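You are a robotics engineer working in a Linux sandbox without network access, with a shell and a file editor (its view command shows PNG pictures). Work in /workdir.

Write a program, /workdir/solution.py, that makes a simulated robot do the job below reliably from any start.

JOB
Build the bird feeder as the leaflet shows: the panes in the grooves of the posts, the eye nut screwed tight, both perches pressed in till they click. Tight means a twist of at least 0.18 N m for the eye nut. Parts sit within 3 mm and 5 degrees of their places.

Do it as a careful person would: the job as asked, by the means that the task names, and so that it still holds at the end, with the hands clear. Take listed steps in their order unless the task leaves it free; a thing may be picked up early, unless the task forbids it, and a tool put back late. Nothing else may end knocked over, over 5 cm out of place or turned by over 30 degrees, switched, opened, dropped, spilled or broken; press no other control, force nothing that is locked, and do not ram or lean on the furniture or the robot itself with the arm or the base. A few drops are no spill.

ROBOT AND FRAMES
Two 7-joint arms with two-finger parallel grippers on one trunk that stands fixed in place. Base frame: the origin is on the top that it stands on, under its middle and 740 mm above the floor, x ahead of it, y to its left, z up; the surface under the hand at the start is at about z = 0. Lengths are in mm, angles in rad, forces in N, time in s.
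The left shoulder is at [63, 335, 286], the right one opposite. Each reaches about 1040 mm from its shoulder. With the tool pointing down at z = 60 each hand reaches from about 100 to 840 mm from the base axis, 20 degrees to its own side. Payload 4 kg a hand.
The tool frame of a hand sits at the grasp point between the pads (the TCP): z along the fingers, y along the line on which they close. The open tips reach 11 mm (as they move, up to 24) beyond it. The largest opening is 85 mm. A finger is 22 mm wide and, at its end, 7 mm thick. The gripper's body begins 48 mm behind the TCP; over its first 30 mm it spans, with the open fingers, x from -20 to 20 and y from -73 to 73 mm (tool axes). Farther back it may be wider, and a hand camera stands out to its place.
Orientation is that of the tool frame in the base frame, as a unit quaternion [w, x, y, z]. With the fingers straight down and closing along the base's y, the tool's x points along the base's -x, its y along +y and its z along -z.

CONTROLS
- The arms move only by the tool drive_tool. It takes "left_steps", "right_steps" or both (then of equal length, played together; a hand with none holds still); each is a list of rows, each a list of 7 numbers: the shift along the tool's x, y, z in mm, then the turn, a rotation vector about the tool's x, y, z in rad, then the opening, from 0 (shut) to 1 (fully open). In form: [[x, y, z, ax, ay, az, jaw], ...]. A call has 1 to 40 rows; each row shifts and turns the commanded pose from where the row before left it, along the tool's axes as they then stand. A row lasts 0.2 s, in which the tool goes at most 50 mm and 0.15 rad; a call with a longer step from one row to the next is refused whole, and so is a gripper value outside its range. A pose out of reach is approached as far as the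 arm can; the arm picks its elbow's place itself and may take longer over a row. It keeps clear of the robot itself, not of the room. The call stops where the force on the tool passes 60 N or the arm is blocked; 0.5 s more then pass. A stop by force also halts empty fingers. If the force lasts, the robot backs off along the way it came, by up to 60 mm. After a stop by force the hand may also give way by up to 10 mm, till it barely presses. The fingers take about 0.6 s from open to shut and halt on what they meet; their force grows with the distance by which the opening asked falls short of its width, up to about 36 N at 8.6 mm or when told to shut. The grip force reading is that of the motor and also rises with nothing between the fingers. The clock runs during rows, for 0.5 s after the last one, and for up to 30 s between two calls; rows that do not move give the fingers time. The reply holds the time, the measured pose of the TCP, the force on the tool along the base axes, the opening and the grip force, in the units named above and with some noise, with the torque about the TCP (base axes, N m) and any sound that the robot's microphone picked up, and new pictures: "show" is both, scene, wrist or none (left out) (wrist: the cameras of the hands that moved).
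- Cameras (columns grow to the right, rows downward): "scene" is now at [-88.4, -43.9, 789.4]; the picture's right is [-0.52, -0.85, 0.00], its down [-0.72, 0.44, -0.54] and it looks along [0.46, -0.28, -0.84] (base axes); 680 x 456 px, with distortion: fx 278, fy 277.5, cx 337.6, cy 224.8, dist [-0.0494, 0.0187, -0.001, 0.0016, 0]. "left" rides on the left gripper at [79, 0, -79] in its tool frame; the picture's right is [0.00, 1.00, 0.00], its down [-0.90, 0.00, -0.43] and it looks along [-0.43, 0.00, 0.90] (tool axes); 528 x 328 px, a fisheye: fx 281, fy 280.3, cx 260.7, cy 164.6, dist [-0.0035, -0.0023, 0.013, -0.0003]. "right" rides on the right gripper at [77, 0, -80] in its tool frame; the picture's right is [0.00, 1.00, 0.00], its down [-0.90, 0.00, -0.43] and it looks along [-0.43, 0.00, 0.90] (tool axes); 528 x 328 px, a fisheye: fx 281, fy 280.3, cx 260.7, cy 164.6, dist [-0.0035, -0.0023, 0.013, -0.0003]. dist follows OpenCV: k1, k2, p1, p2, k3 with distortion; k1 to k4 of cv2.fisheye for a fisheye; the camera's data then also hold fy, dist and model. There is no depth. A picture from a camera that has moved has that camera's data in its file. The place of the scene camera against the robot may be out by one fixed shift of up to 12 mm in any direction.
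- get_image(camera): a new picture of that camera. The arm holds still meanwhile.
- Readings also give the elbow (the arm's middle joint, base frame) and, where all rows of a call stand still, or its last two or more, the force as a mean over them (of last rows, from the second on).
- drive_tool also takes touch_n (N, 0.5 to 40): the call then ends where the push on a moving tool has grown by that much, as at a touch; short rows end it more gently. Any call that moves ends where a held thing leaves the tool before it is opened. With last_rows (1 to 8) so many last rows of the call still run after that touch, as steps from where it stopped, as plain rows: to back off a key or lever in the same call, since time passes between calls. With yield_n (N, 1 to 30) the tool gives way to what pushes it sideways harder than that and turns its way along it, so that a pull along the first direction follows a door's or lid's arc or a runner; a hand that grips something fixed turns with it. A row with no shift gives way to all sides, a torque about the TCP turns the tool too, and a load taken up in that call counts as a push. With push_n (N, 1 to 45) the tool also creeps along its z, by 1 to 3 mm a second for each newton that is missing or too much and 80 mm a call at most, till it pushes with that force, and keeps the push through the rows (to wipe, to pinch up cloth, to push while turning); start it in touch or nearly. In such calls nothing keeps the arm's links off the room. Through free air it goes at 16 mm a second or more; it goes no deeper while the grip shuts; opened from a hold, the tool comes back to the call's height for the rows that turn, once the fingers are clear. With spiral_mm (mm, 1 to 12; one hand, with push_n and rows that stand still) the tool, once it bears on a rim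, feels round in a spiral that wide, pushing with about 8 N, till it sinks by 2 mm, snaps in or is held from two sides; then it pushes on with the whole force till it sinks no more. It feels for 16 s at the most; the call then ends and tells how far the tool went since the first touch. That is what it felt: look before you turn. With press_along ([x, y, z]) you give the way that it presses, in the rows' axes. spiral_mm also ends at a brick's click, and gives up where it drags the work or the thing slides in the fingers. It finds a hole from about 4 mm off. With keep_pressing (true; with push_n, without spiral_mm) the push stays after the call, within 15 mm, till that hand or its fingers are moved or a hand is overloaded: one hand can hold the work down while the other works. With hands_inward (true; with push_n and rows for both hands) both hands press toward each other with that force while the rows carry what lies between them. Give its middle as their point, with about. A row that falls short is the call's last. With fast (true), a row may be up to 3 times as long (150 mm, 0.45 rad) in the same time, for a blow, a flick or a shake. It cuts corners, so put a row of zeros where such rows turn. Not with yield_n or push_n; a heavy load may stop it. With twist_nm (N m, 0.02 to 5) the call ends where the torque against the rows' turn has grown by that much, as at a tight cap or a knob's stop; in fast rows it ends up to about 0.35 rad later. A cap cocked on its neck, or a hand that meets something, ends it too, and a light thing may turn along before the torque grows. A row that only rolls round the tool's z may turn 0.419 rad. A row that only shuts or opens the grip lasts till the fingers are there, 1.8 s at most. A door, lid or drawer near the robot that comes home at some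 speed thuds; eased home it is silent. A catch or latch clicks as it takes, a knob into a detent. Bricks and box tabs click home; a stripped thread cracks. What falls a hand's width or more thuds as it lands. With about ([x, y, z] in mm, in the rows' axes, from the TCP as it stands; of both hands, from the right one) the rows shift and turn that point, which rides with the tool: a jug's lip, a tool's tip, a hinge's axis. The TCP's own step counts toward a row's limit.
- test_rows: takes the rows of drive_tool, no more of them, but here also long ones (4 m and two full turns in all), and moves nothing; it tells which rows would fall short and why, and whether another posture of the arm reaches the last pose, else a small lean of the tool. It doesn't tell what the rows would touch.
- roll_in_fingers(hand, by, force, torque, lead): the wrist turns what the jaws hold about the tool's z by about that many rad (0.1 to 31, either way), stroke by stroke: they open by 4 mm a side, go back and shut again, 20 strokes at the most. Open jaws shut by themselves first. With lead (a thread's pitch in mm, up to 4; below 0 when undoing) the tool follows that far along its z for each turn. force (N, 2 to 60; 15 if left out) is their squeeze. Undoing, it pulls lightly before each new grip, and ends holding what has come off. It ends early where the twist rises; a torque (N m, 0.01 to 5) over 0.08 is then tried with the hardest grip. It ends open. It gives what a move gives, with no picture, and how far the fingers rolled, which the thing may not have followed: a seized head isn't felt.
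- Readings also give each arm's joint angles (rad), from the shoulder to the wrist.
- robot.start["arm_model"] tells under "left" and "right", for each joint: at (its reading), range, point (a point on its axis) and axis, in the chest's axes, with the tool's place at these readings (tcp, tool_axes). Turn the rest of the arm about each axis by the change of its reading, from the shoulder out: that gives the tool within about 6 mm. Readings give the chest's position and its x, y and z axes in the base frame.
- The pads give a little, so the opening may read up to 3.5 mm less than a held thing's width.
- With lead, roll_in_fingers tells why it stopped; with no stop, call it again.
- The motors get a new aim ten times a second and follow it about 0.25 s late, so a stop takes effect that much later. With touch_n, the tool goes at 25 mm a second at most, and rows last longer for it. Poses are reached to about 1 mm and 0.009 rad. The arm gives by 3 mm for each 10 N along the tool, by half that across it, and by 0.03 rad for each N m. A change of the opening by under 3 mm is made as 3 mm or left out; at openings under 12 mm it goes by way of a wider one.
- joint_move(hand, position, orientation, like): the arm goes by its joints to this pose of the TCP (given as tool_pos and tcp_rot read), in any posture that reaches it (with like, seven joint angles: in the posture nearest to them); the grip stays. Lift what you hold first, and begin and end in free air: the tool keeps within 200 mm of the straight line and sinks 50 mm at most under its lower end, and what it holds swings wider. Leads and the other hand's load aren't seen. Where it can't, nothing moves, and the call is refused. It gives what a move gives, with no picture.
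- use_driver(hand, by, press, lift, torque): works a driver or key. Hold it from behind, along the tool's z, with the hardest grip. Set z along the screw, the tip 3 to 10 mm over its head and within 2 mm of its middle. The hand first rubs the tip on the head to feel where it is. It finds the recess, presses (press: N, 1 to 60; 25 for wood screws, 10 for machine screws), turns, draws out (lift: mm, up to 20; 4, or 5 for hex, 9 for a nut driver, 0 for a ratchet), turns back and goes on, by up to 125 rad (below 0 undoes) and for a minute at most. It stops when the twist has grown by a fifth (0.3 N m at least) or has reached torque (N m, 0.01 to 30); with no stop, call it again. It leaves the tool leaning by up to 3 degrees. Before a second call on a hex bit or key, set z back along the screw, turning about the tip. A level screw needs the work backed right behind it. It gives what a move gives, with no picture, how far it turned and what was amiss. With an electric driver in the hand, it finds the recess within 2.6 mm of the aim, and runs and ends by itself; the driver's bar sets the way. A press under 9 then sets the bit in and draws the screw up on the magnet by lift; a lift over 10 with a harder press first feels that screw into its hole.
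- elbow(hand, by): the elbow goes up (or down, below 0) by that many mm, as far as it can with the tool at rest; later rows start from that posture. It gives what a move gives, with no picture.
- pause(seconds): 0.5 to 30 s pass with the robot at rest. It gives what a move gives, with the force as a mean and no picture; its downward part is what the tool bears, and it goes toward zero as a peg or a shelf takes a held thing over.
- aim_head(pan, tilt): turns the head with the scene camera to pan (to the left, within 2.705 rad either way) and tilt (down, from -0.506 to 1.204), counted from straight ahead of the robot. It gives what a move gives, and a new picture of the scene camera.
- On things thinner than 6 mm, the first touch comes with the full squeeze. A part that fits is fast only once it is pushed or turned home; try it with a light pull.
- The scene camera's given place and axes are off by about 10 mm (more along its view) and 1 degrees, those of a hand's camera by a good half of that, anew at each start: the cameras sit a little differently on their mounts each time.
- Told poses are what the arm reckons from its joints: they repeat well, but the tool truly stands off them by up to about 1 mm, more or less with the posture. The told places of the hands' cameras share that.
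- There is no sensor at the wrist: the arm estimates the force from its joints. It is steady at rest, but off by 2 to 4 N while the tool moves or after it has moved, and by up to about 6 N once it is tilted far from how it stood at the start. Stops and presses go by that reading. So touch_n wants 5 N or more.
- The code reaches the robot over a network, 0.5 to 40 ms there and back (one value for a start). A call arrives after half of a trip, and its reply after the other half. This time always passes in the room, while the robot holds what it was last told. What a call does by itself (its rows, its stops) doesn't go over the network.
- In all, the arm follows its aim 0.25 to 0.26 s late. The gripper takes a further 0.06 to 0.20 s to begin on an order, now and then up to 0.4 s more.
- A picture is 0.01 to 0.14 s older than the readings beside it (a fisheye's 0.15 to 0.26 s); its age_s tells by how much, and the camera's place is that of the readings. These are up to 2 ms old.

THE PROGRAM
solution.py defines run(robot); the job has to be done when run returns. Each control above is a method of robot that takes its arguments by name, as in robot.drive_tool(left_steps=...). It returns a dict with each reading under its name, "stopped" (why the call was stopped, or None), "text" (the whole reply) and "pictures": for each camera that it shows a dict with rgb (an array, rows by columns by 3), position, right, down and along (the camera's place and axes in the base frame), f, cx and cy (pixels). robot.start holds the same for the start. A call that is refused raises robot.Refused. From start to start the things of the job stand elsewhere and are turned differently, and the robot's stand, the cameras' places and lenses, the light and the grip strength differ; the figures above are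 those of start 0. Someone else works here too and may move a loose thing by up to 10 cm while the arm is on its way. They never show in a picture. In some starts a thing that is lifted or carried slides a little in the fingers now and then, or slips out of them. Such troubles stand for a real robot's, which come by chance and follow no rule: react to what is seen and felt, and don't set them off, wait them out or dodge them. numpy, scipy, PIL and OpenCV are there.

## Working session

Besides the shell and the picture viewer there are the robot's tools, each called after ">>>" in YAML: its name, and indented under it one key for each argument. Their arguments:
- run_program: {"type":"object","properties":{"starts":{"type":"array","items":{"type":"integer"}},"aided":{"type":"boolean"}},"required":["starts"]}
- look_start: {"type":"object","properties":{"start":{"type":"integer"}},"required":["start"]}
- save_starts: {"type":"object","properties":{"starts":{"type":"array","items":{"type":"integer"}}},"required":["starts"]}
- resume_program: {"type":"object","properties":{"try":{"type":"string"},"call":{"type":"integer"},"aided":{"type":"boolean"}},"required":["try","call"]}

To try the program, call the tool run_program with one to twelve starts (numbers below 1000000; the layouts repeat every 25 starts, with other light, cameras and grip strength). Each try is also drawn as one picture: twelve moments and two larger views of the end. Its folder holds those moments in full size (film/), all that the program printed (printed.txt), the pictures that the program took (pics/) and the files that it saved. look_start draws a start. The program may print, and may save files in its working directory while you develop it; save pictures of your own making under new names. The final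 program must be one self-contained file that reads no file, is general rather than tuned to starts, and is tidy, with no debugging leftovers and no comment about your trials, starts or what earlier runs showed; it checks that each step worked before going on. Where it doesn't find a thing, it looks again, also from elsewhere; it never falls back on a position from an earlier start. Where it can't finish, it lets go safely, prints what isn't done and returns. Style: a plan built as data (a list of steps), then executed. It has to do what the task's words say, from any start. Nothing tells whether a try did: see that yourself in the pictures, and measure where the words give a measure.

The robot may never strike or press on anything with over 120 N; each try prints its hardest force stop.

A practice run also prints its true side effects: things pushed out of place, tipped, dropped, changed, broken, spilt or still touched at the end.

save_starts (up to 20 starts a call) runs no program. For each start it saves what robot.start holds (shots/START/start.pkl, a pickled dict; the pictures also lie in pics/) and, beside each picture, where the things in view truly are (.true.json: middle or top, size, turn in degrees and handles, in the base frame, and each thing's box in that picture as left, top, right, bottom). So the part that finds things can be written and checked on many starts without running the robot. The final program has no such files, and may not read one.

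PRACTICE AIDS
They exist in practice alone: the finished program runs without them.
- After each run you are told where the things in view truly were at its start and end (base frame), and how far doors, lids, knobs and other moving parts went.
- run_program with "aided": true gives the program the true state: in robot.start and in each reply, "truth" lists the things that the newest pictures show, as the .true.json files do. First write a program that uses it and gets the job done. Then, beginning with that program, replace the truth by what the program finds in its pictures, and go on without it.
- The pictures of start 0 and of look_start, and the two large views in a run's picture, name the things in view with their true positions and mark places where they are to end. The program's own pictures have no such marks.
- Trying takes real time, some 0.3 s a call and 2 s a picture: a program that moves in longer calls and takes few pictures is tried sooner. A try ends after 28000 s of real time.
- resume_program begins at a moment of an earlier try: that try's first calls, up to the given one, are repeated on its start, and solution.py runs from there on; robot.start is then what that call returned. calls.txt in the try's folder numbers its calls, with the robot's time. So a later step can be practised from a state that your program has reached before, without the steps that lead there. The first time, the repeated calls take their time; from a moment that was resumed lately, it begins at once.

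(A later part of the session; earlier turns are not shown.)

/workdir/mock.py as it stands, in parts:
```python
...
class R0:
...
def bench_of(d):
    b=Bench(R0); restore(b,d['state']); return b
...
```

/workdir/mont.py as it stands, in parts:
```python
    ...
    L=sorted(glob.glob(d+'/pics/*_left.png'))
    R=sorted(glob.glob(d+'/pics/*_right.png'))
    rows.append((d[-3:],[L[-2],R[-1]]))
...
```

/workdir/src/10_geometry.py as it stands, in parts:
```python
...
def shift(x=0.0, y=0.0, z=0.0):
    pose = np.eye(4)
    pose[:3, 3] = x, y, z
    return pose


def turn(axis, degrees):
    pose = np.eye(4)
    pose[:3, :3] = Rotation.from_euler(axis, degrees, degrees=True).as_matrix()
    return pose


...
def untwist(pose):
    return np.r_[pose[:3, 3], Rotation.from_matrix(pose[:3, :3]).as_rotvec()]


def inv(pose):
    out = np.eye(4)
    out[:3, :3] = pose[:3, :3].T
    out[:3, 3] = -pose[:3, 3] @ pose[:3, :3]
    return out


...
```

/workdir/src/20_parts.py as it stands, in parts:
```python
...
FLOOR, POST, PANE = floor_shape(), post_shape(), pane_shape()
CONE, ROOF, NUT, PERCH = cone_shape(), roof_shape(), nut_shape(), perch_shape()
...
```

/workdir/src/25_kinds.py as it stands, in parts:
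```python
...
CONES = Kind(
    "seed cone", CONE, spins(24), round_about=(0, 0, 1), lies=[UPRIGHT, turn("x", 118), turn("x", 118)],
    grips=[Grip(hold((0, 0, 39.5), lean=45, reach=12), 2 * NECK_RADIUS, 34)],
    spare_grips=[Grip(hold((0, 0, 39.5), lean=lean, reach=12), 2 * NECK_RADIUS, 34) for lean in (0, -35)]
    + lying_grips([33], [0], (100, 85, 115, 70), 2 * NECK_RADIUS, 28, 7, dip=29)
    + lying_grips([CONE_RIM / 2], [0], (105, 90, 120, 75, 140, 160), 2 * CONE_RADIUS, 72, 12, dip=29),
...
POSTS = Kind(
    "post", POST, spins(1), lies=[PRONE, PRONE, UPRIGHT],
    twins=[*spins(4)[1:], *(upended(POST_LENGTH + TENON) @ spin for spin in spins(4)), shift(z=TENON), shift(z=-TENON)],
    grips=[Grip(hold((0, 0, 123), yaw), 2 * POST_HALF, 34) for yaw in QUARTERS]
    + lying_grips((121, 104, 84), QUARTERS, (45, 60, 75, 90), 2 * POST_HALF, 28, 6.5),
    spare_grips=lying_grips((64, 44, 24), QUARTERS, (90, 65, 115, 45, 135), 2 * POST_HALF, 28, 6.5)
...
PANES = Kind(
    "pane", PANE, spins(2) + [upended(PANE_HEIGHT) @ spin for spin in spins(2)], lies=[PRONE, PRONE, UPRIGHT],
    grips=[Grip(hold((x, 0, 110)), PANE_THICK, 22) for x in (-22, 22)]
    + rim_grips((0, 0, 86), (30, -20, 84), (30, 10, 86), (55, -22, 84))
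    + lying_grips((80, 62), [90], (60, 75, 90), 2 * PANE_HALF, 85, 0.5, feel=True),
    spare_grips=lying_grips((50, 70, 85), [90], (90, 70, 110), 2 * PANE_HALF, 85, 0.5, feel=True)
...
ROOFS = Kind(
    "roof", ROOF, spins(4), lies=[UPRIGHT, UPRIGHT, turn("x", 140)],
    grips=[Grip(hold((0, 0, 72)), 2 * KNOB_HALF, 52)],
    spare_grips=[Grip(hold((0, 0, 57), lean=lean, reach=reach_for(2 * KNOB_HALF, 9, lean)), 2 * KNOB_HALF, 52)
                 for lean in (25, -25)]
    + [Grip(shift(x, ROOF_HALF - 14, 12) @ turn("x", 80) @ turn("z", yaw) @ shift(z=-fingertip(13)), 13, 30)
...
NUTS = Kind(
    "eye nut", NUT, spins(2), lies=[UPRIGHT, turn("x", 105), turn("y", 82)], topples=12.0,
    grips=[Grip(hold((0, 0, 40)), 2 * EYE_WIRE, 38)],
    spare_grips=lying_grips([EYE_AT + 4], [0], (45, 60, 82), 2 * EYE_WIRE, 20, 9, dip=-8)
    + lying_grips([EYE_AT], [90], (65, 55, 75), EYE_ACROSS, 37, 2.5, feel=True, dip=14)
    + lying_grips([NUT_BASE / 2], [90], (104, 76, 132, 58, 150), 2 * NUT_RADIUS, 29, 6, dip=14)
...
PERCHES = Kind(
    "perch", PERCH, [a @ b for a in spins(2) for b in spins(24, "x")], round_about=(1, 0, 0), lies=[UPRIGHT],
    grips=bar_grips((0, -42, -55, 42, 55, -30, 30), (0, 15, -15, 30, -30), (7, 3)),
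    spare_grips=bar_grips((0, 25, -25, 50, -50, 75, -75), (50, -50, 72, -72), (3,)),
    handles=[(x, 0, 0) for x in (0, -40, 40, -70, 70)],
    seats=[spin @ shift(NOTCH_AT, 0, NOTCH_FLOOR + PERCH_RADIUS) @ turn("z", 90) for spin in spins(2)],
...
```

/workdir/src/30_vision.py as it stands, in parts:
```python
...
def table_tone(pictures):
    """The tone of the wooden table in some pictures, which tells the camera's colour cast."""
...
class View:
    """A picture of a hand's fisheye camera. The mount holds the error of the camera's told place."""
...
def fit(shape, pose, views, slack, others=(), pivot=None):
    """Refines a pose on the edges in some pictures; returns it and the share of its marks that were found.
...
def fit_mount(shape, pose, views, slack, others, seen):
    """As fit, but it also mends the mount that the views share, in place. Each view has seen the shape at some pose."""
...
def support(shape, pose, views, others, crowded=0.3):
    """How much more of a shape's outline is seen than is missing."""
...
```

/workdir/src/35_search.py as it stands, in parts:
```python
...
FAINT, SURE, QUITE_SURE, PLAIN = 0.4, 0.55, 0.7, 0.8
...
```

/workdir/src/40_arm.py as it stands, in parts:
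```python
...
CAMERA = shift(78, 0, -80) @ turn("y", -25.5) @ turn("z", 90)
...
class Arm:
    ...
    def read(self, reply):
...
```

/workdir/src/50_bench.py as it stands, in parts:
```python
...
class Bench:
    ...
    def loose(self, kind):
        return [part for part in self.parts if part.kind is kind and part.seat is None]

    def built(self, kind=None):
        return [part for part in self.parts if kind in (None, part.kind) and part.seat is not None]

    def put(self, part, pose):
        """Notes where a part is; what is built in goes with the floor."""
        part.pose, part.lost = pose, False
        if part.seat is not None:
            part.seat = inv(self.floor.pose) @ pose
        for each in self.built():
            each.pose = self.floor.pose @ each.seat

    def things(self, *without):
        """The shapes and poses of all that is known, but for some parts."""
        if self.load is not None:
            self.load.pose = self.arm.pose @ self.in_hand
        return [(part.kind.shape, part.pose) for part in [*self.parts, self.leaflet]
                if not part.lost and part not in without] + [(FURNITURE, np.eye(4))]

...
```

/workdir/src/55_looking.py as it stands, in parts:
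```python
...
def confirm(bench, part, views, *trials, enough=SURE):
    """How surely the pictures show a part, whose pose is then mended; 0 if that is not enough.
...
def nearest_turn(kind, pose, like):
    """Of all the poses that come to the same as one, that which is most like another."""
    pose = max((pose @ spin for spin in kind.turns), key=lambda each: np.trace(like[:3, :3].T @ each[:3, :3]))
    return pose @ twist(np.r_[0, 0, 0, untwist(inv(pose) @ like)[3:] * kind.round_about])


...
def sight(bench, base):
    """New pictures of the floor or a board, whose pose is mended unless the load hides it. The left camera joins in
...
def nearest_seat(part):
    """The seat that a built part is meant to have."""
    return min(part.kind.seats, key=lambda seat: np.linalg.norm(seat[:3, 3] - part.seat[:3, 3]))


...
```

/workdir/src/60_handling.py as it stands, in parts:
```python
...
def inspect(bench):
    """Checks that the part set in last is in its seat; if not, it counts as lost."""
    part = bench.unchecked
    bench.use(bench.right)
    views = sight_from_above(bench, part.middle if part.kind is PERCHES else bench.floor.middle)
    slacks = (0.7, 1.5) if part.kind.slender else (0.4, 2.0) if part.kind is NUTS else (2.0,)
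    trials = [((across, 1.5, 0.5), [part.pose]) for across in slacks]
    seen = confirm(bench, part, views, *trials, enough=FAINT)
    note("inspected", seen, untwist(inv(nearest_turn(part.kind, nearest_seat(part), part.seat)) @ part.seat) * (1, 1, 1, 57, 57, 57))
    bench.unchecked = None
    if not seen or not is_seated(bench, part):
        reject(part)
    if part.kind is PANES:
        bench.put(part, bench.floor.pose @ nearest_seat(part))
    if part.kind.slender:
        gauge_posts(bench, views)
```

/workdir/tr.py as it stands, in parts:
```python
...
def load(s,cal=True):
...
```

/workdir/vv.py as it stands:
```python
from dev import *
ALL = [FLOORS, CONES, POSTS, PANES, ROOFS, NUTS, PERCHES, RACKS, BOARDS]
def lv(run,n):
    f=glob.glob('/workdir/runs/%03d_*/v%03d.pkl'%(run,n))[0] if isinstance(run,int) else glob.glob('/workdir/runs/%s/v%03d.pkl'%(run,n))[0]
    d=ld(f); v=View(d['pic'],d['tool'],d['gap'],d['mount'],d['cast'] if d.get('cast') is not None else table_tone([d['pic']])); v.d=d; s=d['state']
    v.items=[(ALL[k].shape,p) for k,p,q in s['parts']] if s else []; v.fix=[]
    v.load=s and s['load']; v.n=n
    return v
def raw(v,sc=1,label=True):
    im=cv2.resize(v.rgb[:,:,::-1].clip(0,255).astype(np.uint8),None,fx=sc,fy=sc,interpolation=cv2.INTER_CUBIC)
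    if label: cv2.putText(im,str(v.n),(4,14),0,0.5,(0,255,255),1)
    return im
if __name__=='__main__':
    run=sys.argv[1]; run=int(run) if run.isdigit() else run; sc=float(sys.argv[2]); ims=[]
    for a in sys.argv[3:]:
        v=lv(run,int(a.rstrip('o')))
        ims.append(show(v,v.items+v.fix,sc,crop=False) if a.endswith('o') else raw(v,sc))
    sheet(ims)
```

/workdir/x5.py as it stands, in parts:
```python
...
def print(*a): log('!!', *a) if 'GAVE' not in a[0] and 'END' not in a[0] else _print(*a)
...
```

```bash
cd /workdir && cat dev.py | head -12; cat > t60.py <<'E'
import re
from mock import *
from vv import lv
res=[]
for f in sorted(glob.glob('runs/0[45]*/log.txt')):
    L=open(f).read().split('\n'); run=f.split('/')[1]; snapped=False
    for i,l in enumerate(L):
        if 'snap' in l: snapped=True
        if l.startswith('   gripped'): snapped=False
        if l.startswith('   inspected') and 'seen perch' in L[i-1]:
            m=re.search(r'v\[(\d+)\].*-> \[\s*([\d.]+)',L[i-1])
            if not m: continue
            v=lv(run,int(m[1])); out=[]
            for mode in (0,1,2):
                b=bench_of(v.d); part=b.unchecked
                b.arm.picture=lambda: v
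                views=sight(b,b.floor)
                sh=0
                if mode:
                    pose,sh=fit(FLOOR,b.floor.pose,views,(1,1,0.1,0.1,0.1,0.3) if mode==1 else (2,2,0.1,0.1,0.1,0.1),b.things(b.floor))
                    b.put(b.floor,pose)
                confirm(b,part,views,((2.0,1.5,0.5),[part.pose]),enough=FAINT)
                o=untwist(inv(nearest_turn(part.kind, nearest_seat(part), part.seat)) @ part.seat)
                out+= [o[0],np.hypot(o[1],o[2]),sh]
            res.append((float(m[2])>520,snapped,*out))
            print(run,m[1],'far ' if float(m[2])>520 else 'near',snapped,np.round(out,2))
r=np.array(res,float)
for far in (0,1):
    s=r[(r[:,0]==far)&(r[:,1]==1)]
    print('far',far,len(s),'rms',np.sqrt((s[:,2:]**2).mean(0)).round(2),'max',np.abs(s[:,2:]).max(0).round(2))
E
python t60.py 2>&1 | grep -v "far  True" | tail -100
```

```text
import glob,pickle,os,sys,time
_src=''.join(open(f).read() for f in sorted(glob.glob('/workdir/src/[1-8]*.py')))
exec(compile(_src,'SRC','exec'))
np.set_printoptions(precision=2,suppress=True,linewidth=170)
def ld(f): return pickle.load(open(f,'rb'))
def oldview(f,mount):
    d=ld(f); T=shift(*d['p']); T[:3,:3]=d['R']; return View(d['pic'],T,d['gap'],mount)
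def show(view,items,sc=3,crop=True,reach=1.5,pad=12):
    im=cv2.resize(view.rgb[:,:,::-1].clip(0,255).astype(np.uint8),None,fx=sc,fy=sc,interpolation=cv2.INTER_CUBIC); al=[]
    for i,(sh,po) in enumerate(items):
        P,px,n,l=view.outline(sh,po,items[:i]+items[i+1:])
        if not len(px): continue
   seen  [ 525.97 -249.73    0.52] rpy [-0.16 -0.08  8.2 ] 0.9485458612975392 
   seen  [ 632.59 -234.13   25.94] rpy [-0.06  0.2  98.06] 1.0 
   seen  [ 525.97 -249.73    0.52] rpy [-0.16 -0.08  8.2 ] 0.9485458612975392 
   seen  [ 632.58 -234.11   25.93] rpy [-0.06  0.2  98.06] 1.0 
   seen  [ 511.98 -189.33    0.04] rpy [-0.18 -0.18 -1.37] 0.8525641025641025 
   seen  [ 404.08 -187.22   25.46] rpy [-30.18   0.2   88.51] 0.927536231884058 
   seen  [ 511.98 -189.33    0.04] rpy [-0.18 -0.18 -1.37] 0.8525641025641025 
   seen  [ 404.08 -187.22   25.44] rpy [-30.19   0.19  88.53] 0.9436619718309859 
   seen  [ 511.98 -189.33    0.04] rpy [-0.18 -0.18 -1.37] 0.8525641025641025 
   seen  [ 404.09 -187.23   25.52] rpy [-30.19   0.2   88.53] 0.9295774647887324 
056_start195 170 near False [-0.55  1.25  0.   -0.25  1.42  0.96 -0.27  1.37  0.96]
   seen  [ 511.3  -189.87    0.34] rpy [-0.16 -0.09 -1.65] 0.9166666666666666 
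   seen  [ 403.6  -186.92   26.32] rpy [-30.09   0.17  88.54] 0.9571428571428572 
   seen  [ 511.3  -189.87    0.34] rpy [-0.16 -0.09 -1.65] 0.9166666666666666 
   seen  [ 403.61 -186.95   26.33] rpy [-30.09   0.16  88.53] 0.9714285714285714 
   seen  [ 511.3  -189.87    0.34] rpy [-0.16 -0.09 -1.65] 0.9166666666666666 
   seen  [ 403.6  -186.95   26.33] rpy [-30.09   0.16  88.53] 0.9571428571428572 
056_start195 171 near True [-0.23  0.9   0.    0.31  0.86  0.92  0.31  0.86  0.92]
   seen  [ 511.76 -190.41    0.45] rpy [-0.16 -0.14 -1.66] 0.928416485900217 
   seen  [ 619.3  -192.52   26.69] rpy [-0.14  0.15 88.48] 0.9701492537313433 
   seen  [ 511.76 -190.41    0.45] rpy [-0.16 -0.14 -1.66] 0.928416485900217 
   seen  [ 619.3  -192.52   26.7 ] rpy [-0.12  0.15 88.48] 0.9701492537313433 
   seen  [ 511.76 -190.41    0.45] rpy [-0.16 -0.14 -1.66] 0.928416485900217 
   seen  [ 619.3  -192.52   26.69] rpy [-0.12  0.15 88.48] 0.9701492537313433 
056_start195 174 far  False [0.93 1.09 0.   0.96 1.12 0.97 0.98 1.13 0.98]
   seen  [ 512.53 -189.25   -0.84] rpy [-0.17 -0.15 -1.74] 0.9503239740820735 
   seen  [ 620.04 -192.36   24.73] rpy [-0.15  0.18 88.38] 0.9852941176470589 
   seen  [ 512.53 -189.25   -0.84] rpy [-0.17 -0.15 -1.74] 0.9503239740820735 
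   seen  [ 620.04 -192.36   24.71] rpy [-0.12  0.18 88.38] 0.9852941176470589 
   seen  [ 512.53 -189.25   -0.84] rpy [-0.17 -0.15 -1.74] 0.9503239740820735 
   seen  [ 620.03 -192.36   24.7 ] rpy [-0.12  0.18 88.38] 0.9852941176470589 
   seen  [ 522.93 -180.81    0.46] rpy [ 0.21  0.03 -5.51] 0.8598726114649682 
   seen  [ 414.96 -170.45   25.89] rpy [-30.2   -0.25  84.39] 0.9701492537313433 
   seen  [ 522.93 -180.81    0.46] rpy [ 0.21  0.03 -5.51] 0.8598726114649682 
   seen  [ 414.95 -170.44   25.9 ] rpy [-30.21  -0.24  84.36] 0.9552238805970149 
   seen  [ 522.93 -180.81    0.46] rpy [ 0.21  0.03 -5.51] 0.8598726114649682 
   seen  [ 414.95 -170.44   25.89] rpy [-30.22  -0.24  84.36] 0.9552238805970149 
056_start196 229 near True [ 0.05  1.7   0.   -0.46  1.68  1.   -0.48  1.68  1.  ]
   seen  [ 523.01 -181.42    0.3 ] rpy [ 0.    0.01 -5.29] 0.8956692913385826 
   seen  [ 630.39 -190.59   25.16] rpy [ -0.01   0.04 -95.43] 0.9552238805970149 
   seen  [ 523.01 -181.42    0.3 ] rpy [ 0.    0.01 -5.29] 0.8956692913385826 
   seen  [ 630.39 -190.58   25.13] rpy [ -0.05   0.04 -95.43] 0.9552238805970149 
   seen  [ 523.01 -181.42    0.3 ] rpy [ 0.    0.01 -5.29] 0.8956692913385826 
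   seen  [ 630.39 -190.57   25.12] rpy [ -0.05   0.03 -95.43] 0.9402985074626866 
056_start196 239 far  False [-0.78  2.13  0.   -1.05  2.06  1.   -0.98  2.07  0.99]
   seen  [ 522.75 -181.6     0.49] rpy [-0.02  0.04 -5.32] 0.9114173228346457 
   seen  [ 629.84 -191.8    25.15] rpy [ -0.04  -0.01 -95.58] 0.9558823529411765 
   seen  [ 522.75 -181.6     0.49] rpy [-0.02  0.04 -5.32] 0.9114173228346457 
   seen  [ 629.82 -191.82   25.13] rpy [ -0.06  -0.02 -95.61] 0.9701492537313433 
   seen  [ 522.75 -181.6     0.49] rpy [-0.02  0.04 -5.32] 0.9114173228346457 
   seen  [ 629.83 -191.81   25.15] rpy [ -0.06  -0.02 -95.61] 0.9701492537313433 
   seen  [ 525.37 -190.7     0.27] rpy [-0.09  0.15 -6.01] 0.95 
   seen  [ 417.87 -179.5    26.37] rpy [-30.24  -0.21  84.18] 0.9852941176470589 
   seen  [ 525.37 -190.7     0.27] rpy [-0.09  0.15 -6.01] 0.95 
   seen  [ 417.9  -179.52   26.43] rpy [-30.25  -0.21  84.2 ] 0.9444444444444444 
   seen  [ 525.37 -190.7     0.27] rpy [-0.09  0.15 -6.01] 0.95 
   seen  [ 417.91 -179.52   26.45] rpy [-30.25  -0.21  84.21] 0.9444444444444444 
056_start197 154 near True [-0.16  1.19  0.    0.13  2.11  0.9   0.16  2.2   0.85]
   seen  [ 525.34 -190.73    0.26] rpy [ 0.01  0.12 -5.87] 0.8734693877551021 
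   seen  [ 632.73 -201.79   26.44] rpy [ 0.12 -0.02 84.12] 1.0 
   seen  [ 525.34 -190.73    0.26] rpy [ 0.01  0.12 -5.87] 0.8734693877551021 
   seen  [ 632.74 -201.79   26.42] rpy [ 0.1  -0.02 84.1 ] 1.0 
   seen  [ 525.34 -190.73    0.26] rpy [ 0.01  0.12 -5.87] 0.8734693877551021 
   seen  [ 632.76 -201.79   26.43] rpy [ 0.1  -0.02 84.12] 1.0 
056_start197 157 far  False [-0.    0.61  0.   -0.05  0.66  0.96 -0.03  0.66  0.97]
   seen  [ 525.47 -191.23    0.2 ] rpy [-0.02  0.11 -5.89] 0.875 
   seen  [ 632.67 -202.28   26.3 ] rpy [ 0.11  0.02 84.11] 0.9705882352941176 
   seen  [ 525.47 -191.23    0.2 ] rpy [-0.02  0.11 -5.89] 0.875 
   seen  [ 632.66 -202.27   26.27] rpy [ 0.1   0.02 84.11] 0.9705882352941176 
   seen  [ 525.47 -191.23    0.2 ] rpy [-0.02  0.11 -5.89] 0.875 
   seen  [ 632.67 -202.27   26.28] rpy [ 0.11  0.02 84.11] 0.9705882352941176 
   seen  [ 507.44 -164.02    0.13] rpy [-0.01  0.05 -3.6 ] 0.8404907975460123 
   seen  [ 399.46 -155.96   26.7 ] rpy [ -0.05   0.02 -93.57] 0.9701492537313433 
   seen  [ 507.44 -164.02    0.13] rpy [-0.01  0.05 -3.6 ] 0.8404907975460123 
   seen  [ 399.45 -155.97   26.67] rpy [ -0.04   0.03 -93.58] 0.9701492537313433 
   seen  [ 507.44 -164.02    0.13] rpy [-0.01  0.05 -3.6 ] 0.8404907975460123 
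   seen  [ 399.45 -155.97   26.68] rpy [ -0.03   0.03 -93.57] 0.9701492537313433 
056_start198 128 near False [-1.26  0.59  0.   -1.71  0.56  0.8  -1.74  0.52  0.85]
   seen  [ 507.76 -164.16    0.16] rpy [-0.11  0.   -3.5 ] 0.8395061728395061 
   seen  [ 399.82 -157.43   26.91] rpy [ -0.    -0.1  -93.46] 0.9852941176470589 
   seen  [ 507.76 -164.16    0.16] rpy [-0.11  0.   -3.5 ] 0.8395061728395061 
   seen  [ 399.83 -157.43   26.92] rpy [ -0.01  -0.1  -93.45] 0.9861111111111112 
   seen  [ 507.76 -164.16    0.16] rpy [-0.11  0.   -3.5 ] 0.8395061728395061 
   seen  [ 399.83 -157.42   26.9 ] rpy [ -0.01  -0.09 -93.46] 0.9861111111111112 
056_start198 129 near True [-0.07  0.29  0.   -0.18  0.67  0.85 -0.2   0.7   0.85]
   seen  [ 507.66 -163.49    0.46] rpy [ 0.03  0.04 -3.49] 0.9265873015873016 
   seen  [ 615.1  -169.36   26.73] rpy [ -0.04   0.06 -93.51] 0.9850746268656716 
   seen  [ 507.66 -163.49    0.46] rpy [ 0.03  0.04 -3.49] 0.9265873015873016 
   seen  [ 615.09 -169.38   26.68] rpy [ -0.06   0.05 -93.51] 0.9850746268656716 
   seen  [ 507.66 -163.49    0.46] rpy [ 0.03  0.04 -3.49] 0.9265873015873016 
   seen  [ 615.1  -169.38   26.73] rpy [ -0.06   0.06 -93.51] 0.9850746268656716 
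056_start198 132 far  False [-0.7   0.77  0.   -0.68  0.89  0.99 -0.7   0.85  1.  ]
   seen  [ 508.02 -163.83    0.47] rpy [ 0.01  0.   -3.53] 0.9288537549407114 
   seen  [ 615.44 -170.4    25.99] rpy [ -0.     0.04 -93.49] 1.0 
   seen  [ 508.02 -163.83    0.47] rpy [ 0.01  0.   -3.53] 0.9288537549407114 
   seen  [ 615.44 -170.39   25.93] rpy [ -0.02   0.04 -93.44] 1.0 
   seen  [ 508.02 -163.83    0.47] rpy [ 0.01  0.   -3.53] 0.9288537549407114 
   seen  [ 615.44 -170.39   25.96] rpy [ -0.02   0.04 -93.45] 1.0 
far 0 23 rms [0.34 1.17 0.   0.28 1.24 0.88 0.29 1.43 0.89] max [0.83 2.01 0.   0.67 2.11 1.   0.81 2.2  1.  ]
far 1 23 rms [0.19 1.51 0.   0.19 1.47 0.98 0.19 1.47 0.98] max [0.47 2.31 0.   0.51 2.32 1.   0.5  2.31 1.  ]
```

```bash
cd /workdir && cat > t61.py <<'E'
import json,dev
from mock import *
from PIL import Image
dev.note=lambda *a:None
def pv(p,gap,mount,cast=None):
    j=json.load(open(p+'.json')); j['rgb']=np.array(Image.open(p+'.png').convert('RGB'))
    v=View(j,np.eye(4),gap,mount,table_tone([j]) if cast is None else cast); v.tool=v.told@inv(CAMERA); v.j=j; return v
D='runs/059_start214/pics/'
R=[p[:-4] for p in sorted(glob.glob(D+'*_right.png'))]
mount=np.zeros(6)
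V=[pv(p,85,mount) for p in R[1:9]]; cast=table_tone([v.j for v in V[:3]]); V=[pv(p,85,mount,cast) for p in R[1:9]]
P=shift(504,-190,0)@turn('z',-1)
seen=[fit(FLOOR,P,[v],(9,9,9,.8,.8,.8))[0] for v in V]
P,sh=fit_mount(FLOOR,P,V,(10,10,.1,.05,.05,4),[],seen); print(P[:3,3],sh,mount)
for n in (508,528,546,566,588,609):
  out=[]
  for mode in (0,1):
   for x0 in (0,):
    v=pv(D+'%d_right'%n,38,mount,cast)
    b=Bench(R0); b.put(b.floor,shift(505.3,-190,0)@turn('z',-1.7))
    for k in (POSTS,PANES,ROOFS,CONES,NUTS,PERCHES):
        for p,s in zip(b.loose(k),k.seats): p.seat=s; p.lost=False
    b.put(b.floor,b.floor.pose); b.put(b.leaflet,shift(345,-238))
    part=min(b.built(PERCHES),key=lambda p:p.pose[0,3]); b.arm.picture=lambda: v
    views=sight(b,b.floor)
    if mode: b.put(b.floor,fit(FLOOR,b.floor.pose,views,(1,1,0.1,0.1,0.1,0.3),b.things(b.floor))[0])
    o=b.things(part)
    if not mode: prof=[round(support(PERCH,part.pose@shift(x),views,o),1) for x in np.arange(-1,5.1,.5)]
    confirm(b,part,views,((2.0,1.5,0.5),[part.pose]),enough=FAINT)
    if not mode: prof=[round(support(PERCH,part.pose@shift(x),views,o),1) for x in np.arange(-2,4.1,.5)]
    out.append(untwist(inv(nearest_turn(part.kind, nearest_seat(part), part.seat)) @ part.seat)[:3])
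  print(n,*out,np.array(prof))
E
python t61.py 2>&1 | grep -v "seen"
```

```text
[ 504.81 -190.19    0.02] 0.9841188524590164 [ 2.28 -4.78  0.94 -0.01  0.   -0.01]
508 [ 0.5  -0.54 -0.63] [ 2.32 -0.67 -0.69] [ 6.4  7.6  9.7 12.1 13.2 11.9  9.1  7.   5.9  5.7  5.8  6.1  6.1]
528 [ 0.6  -0.31  0.02] [ 2.68 -0.39  0.01] [ 8.8  8.7  9.7 11.9 13.2 12.2  9.9  8.5  7.8  7.2  6.9  6.5  6. ]
546 [ 1.68 -0.38 -1.17] [ 2.95  0.3  -1.1 ] [ 6.7  7.8 10.1 12.4 13.6 12.8 10.6  8.4  7.5  6.9  7.1  7.1  6.9]
566 [ 1.99 -0.31 -0.53] [ 3.01  0.4  -0.41] [ 8.3  8.7 10.2 12.3 13.6 13.1 10.3  8.3  7.   6.8  6.9  6.8  6.4]
588 [ 0.81 -0.26 -0.17] [ 2.78 -1.98 -0.15] [ 7.7  8.1  9.8 12.3 13.7 12.6 10.2  7.9  6.5  6.2  6.3  6.1  6.3]
609 [-0.72 -0.24 -0.54] [-0.1  -2.06 -0.44] [ 8.9  9.3 10.4 12.3 13.4 12.2  9.9  8.2  6.9  6.5  6.6  6.7  6.7]
```

```bash
cd /workdir; cat > mt.py <<'E'
import sys,glob
from PIL import Image, ImageDraw
P=sorted(glob.glob('runs/%s/pics/*.png'%sys.argv[1]),key=lambda p:int(p.split('/')[-1].split('_')[0]))
a,b=int(sys.argv[2]),int(sys.argv[3])
P=[p for p in P if a<=int(p.split('/')[-1].split('_')[0])<=b]
im=Image.new('RGB',(528*4,328*((len(P)+3)//4)))
for i,p in enumerate(P):
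    x=Image.open(p).convert('RGB'); ImageDraw.Draw(x).text((4,4),p.split('/')[-1],fill=(255,255,0),font_size=18); im.paste(x,((i%4)*528,(i//4)*328))
im.save('mt.png')
E
ls runs/059_start213/pics | grep png | tail -32 | tr '\n' ' '; python mt.py 059_start213 470 999
```

```text
527_left.png 531_left.png 533_left.png 539_left.png 546_left.png 548_left.png 550_left.png 552_left.png 554_left.png 557_left.png 559_left.png 561_left.png 563_left.png 565_left.png 567_left.png 569_left.png 571_left.png 573_left.png 575_left.png 578_left.png 580_left.png 587_left.png 594_left.png 596_left.png 598_left.png 600_left.png 602_left.png 604_left.png 606_left.png 608_left.png 620_right.png 639_right.png 
```

View /workdir/mt.png

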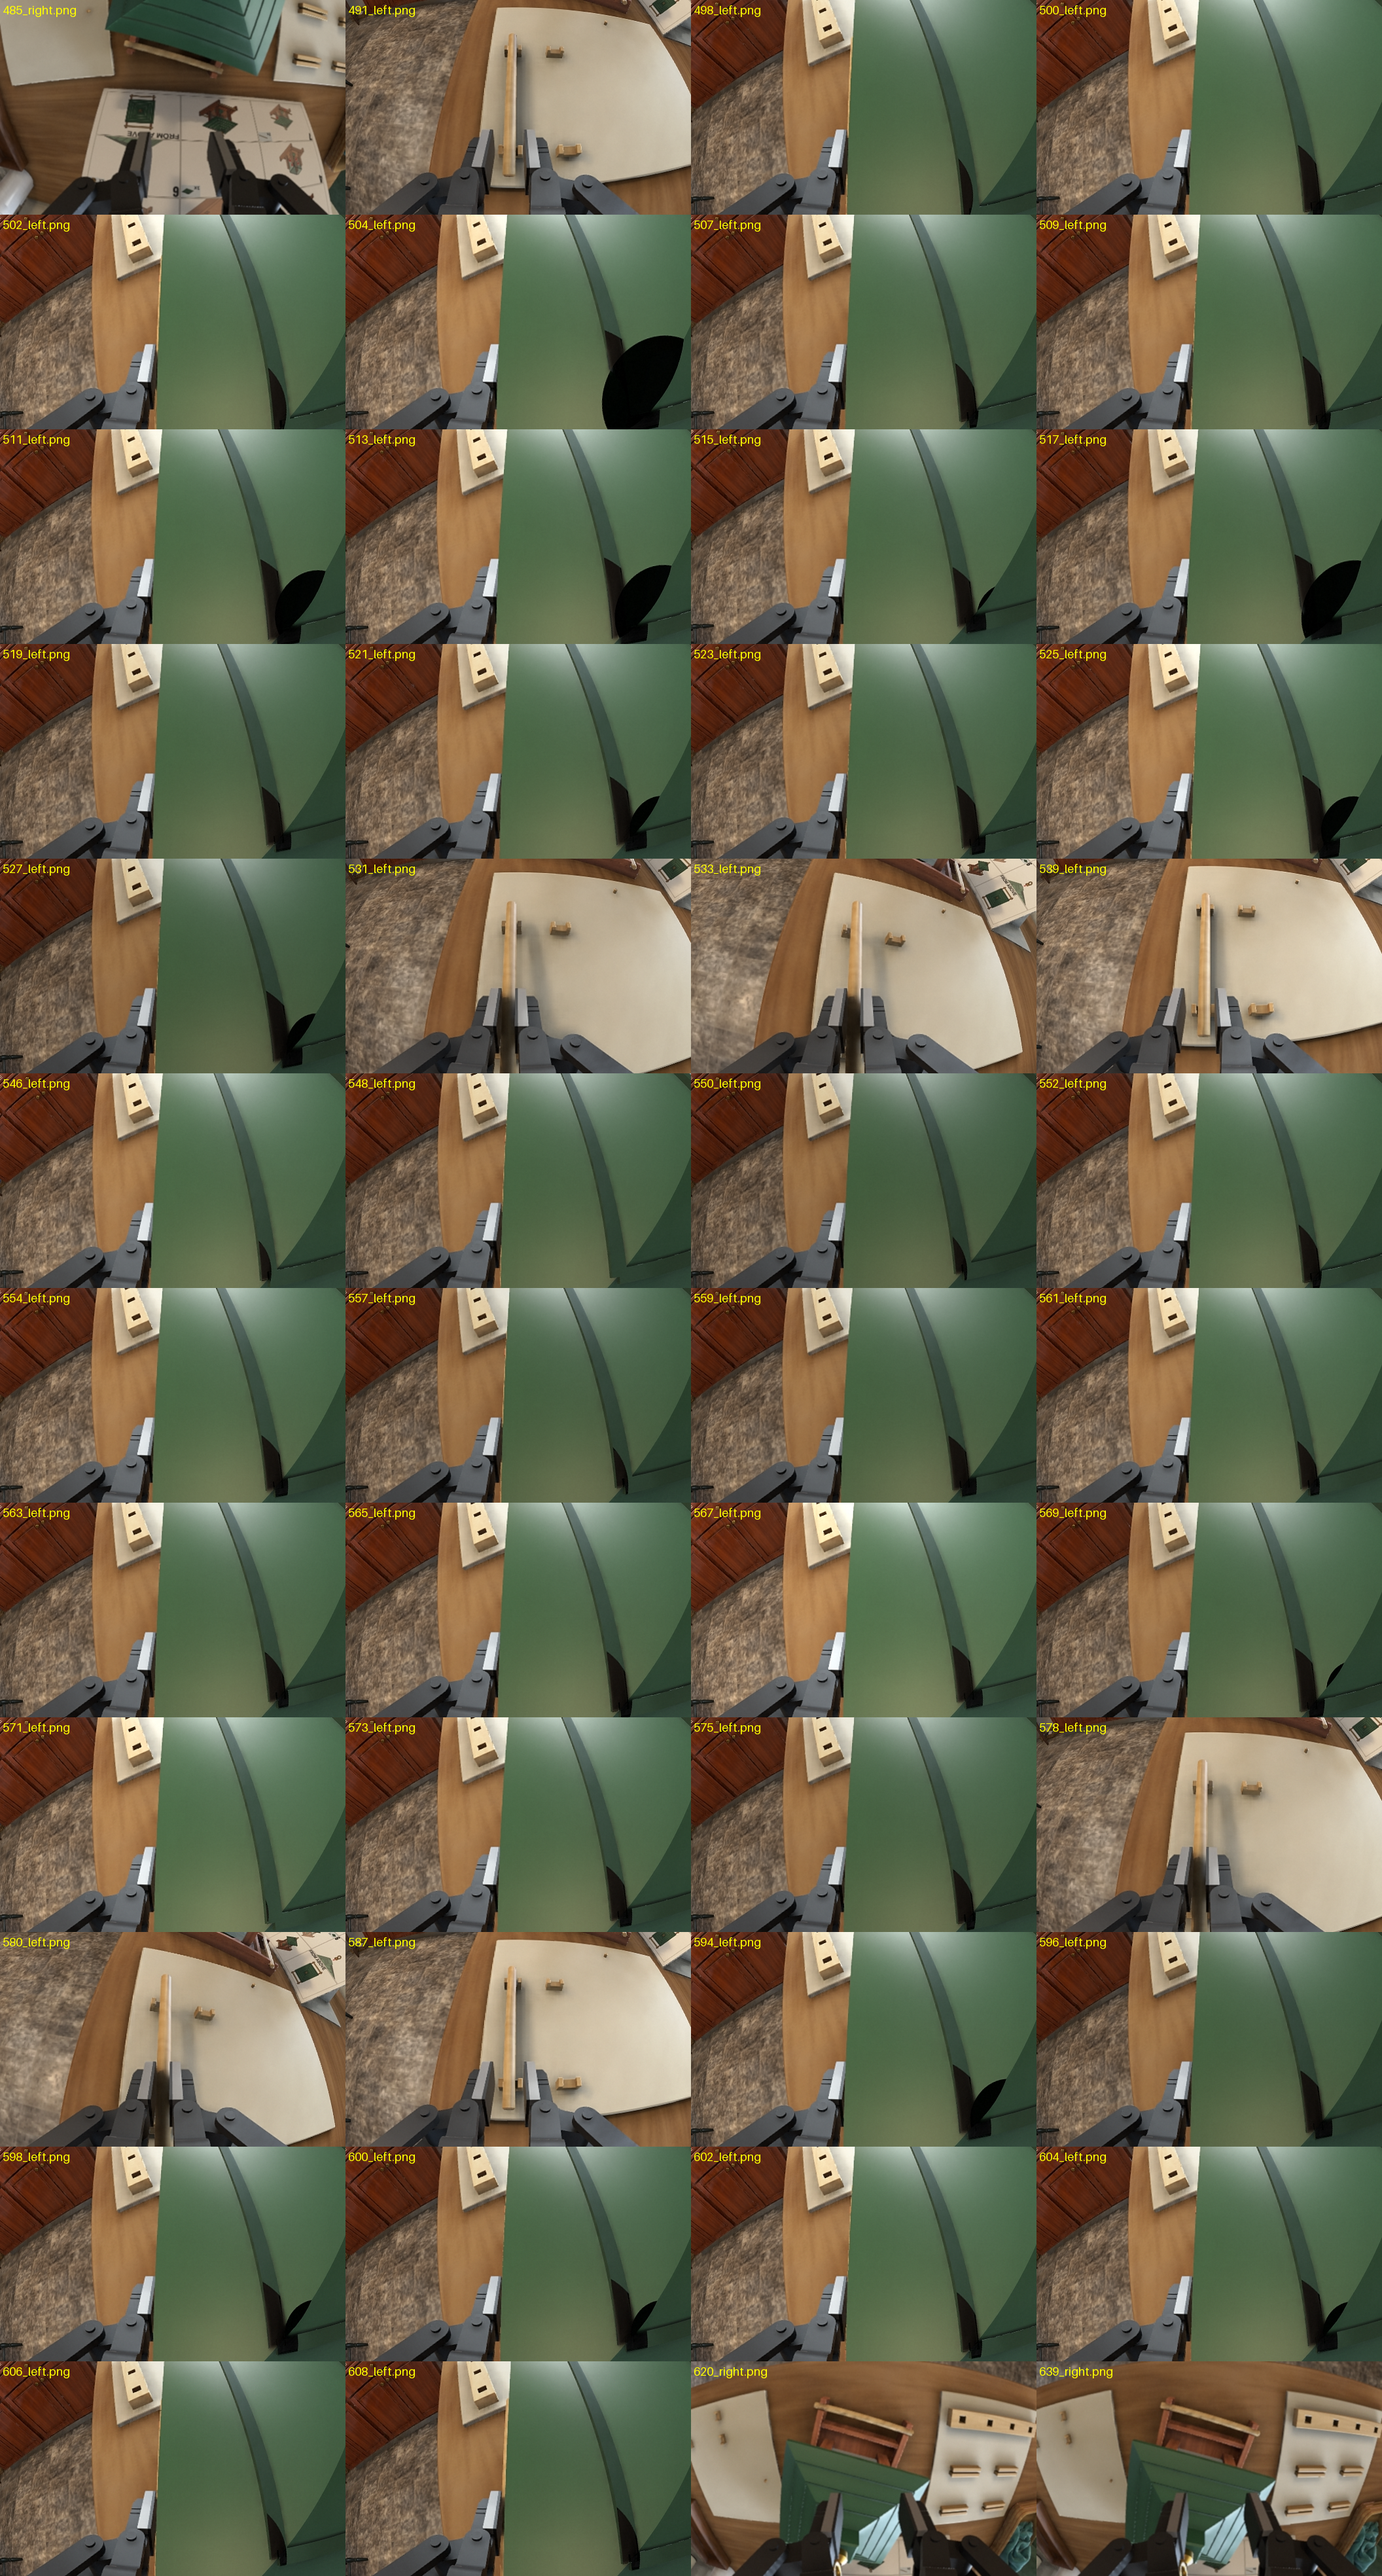

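```bash
cd /workdir; ls runs/059_start215/pics | grep png | head -45 | tr '\n' ' '; python mt.py 059_start215 36 85; cp mt.png mt1.png; python mt.py 058_start200 36 80; sed -n 30,80p runs/059_start215/calls.txt | awk '{printf "%s %s %s; ", $1,$2,$4}'
```

```text
000_left.png 000_right.png 000_scene.png 004_right.png 007_right.png 009_right.png 012_right.png 015_right.png 017_right.png 020_right.png 022_right.png 026_right.png 029_right.png 031_right.png 035_right.png 037_right.png 040_right.png 044_left.png 047_left.png 050_left.png 055_right.png 066_right.png 069_right.png 071_right.png 074_right.png 076_right.png 079_right.png 084_right.png 092_right.png 102_right.png 105_right.png 115_right.png 116_left.png 124_right.png 125_left.png 128_right.png 134_right.png 135_left.png 143_right.png 144_left.png 147_right.png 153_right.png 154_left.png 162_right.png 163_left.png 30 69.5 drive_tool; 31 81.3 drive_tool; 32 84.9 drive_tool; 33 85.6 drive_tool; 34 89.9 drive_tool; 35 90.6 drive_tool; 36 95.0 drive_tool; 37 95.7 drive_tool; 38 97.7 drive_tool; 39 102.9 drive_tool; 40 107.5 drive_tool; 41 108.2 drive_tool; 42 112.0 drive_tool; 43 113.5 drive_tool; 44 115.0 drive_tool; 45 116.1 drive_tool; 46 117.2 drive_tool; 47 119.0 drive_tool; 48 121.1 drive_tool; 49 123.4 drive_tool; 50 124.6 drive_tool; 51 129.1 drive_tool; 52 129.8 drive_tool; 53 134.4 drive_tool; 54 135.1 drive_tool; 55 141.1 drive_tool; 56 141.8 drive_tool; 57 146.0 drive_tool; 58 146.7 drive_tool; 59 150.9 drive_tool; 60 151.7 drive_tool; 61 157.5 drive_tool; 62 159.5 elbow; 63 161.2 drive_tool; 64 161.9 drive_tool; 65 164.7 drive_tool; 66 166.2 drive_tool; 67 167.8 drive_tool; 68 168.7 drive_tool; 69 170.2 drive_tool; 70 174.3 drive_tool; 71 175.0 drive_tool; 72 176.6 drive_tool; 73 178.9 drive_tool; 74 186.4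 drive_tool; 75 188.5 drive_tool; 76 189.6 drive_tool; 77 191.0 drive_tool; 78 193.5 drive_tool; 79 194.3 drive_tool; 80 198.9 drive_tool; 
```

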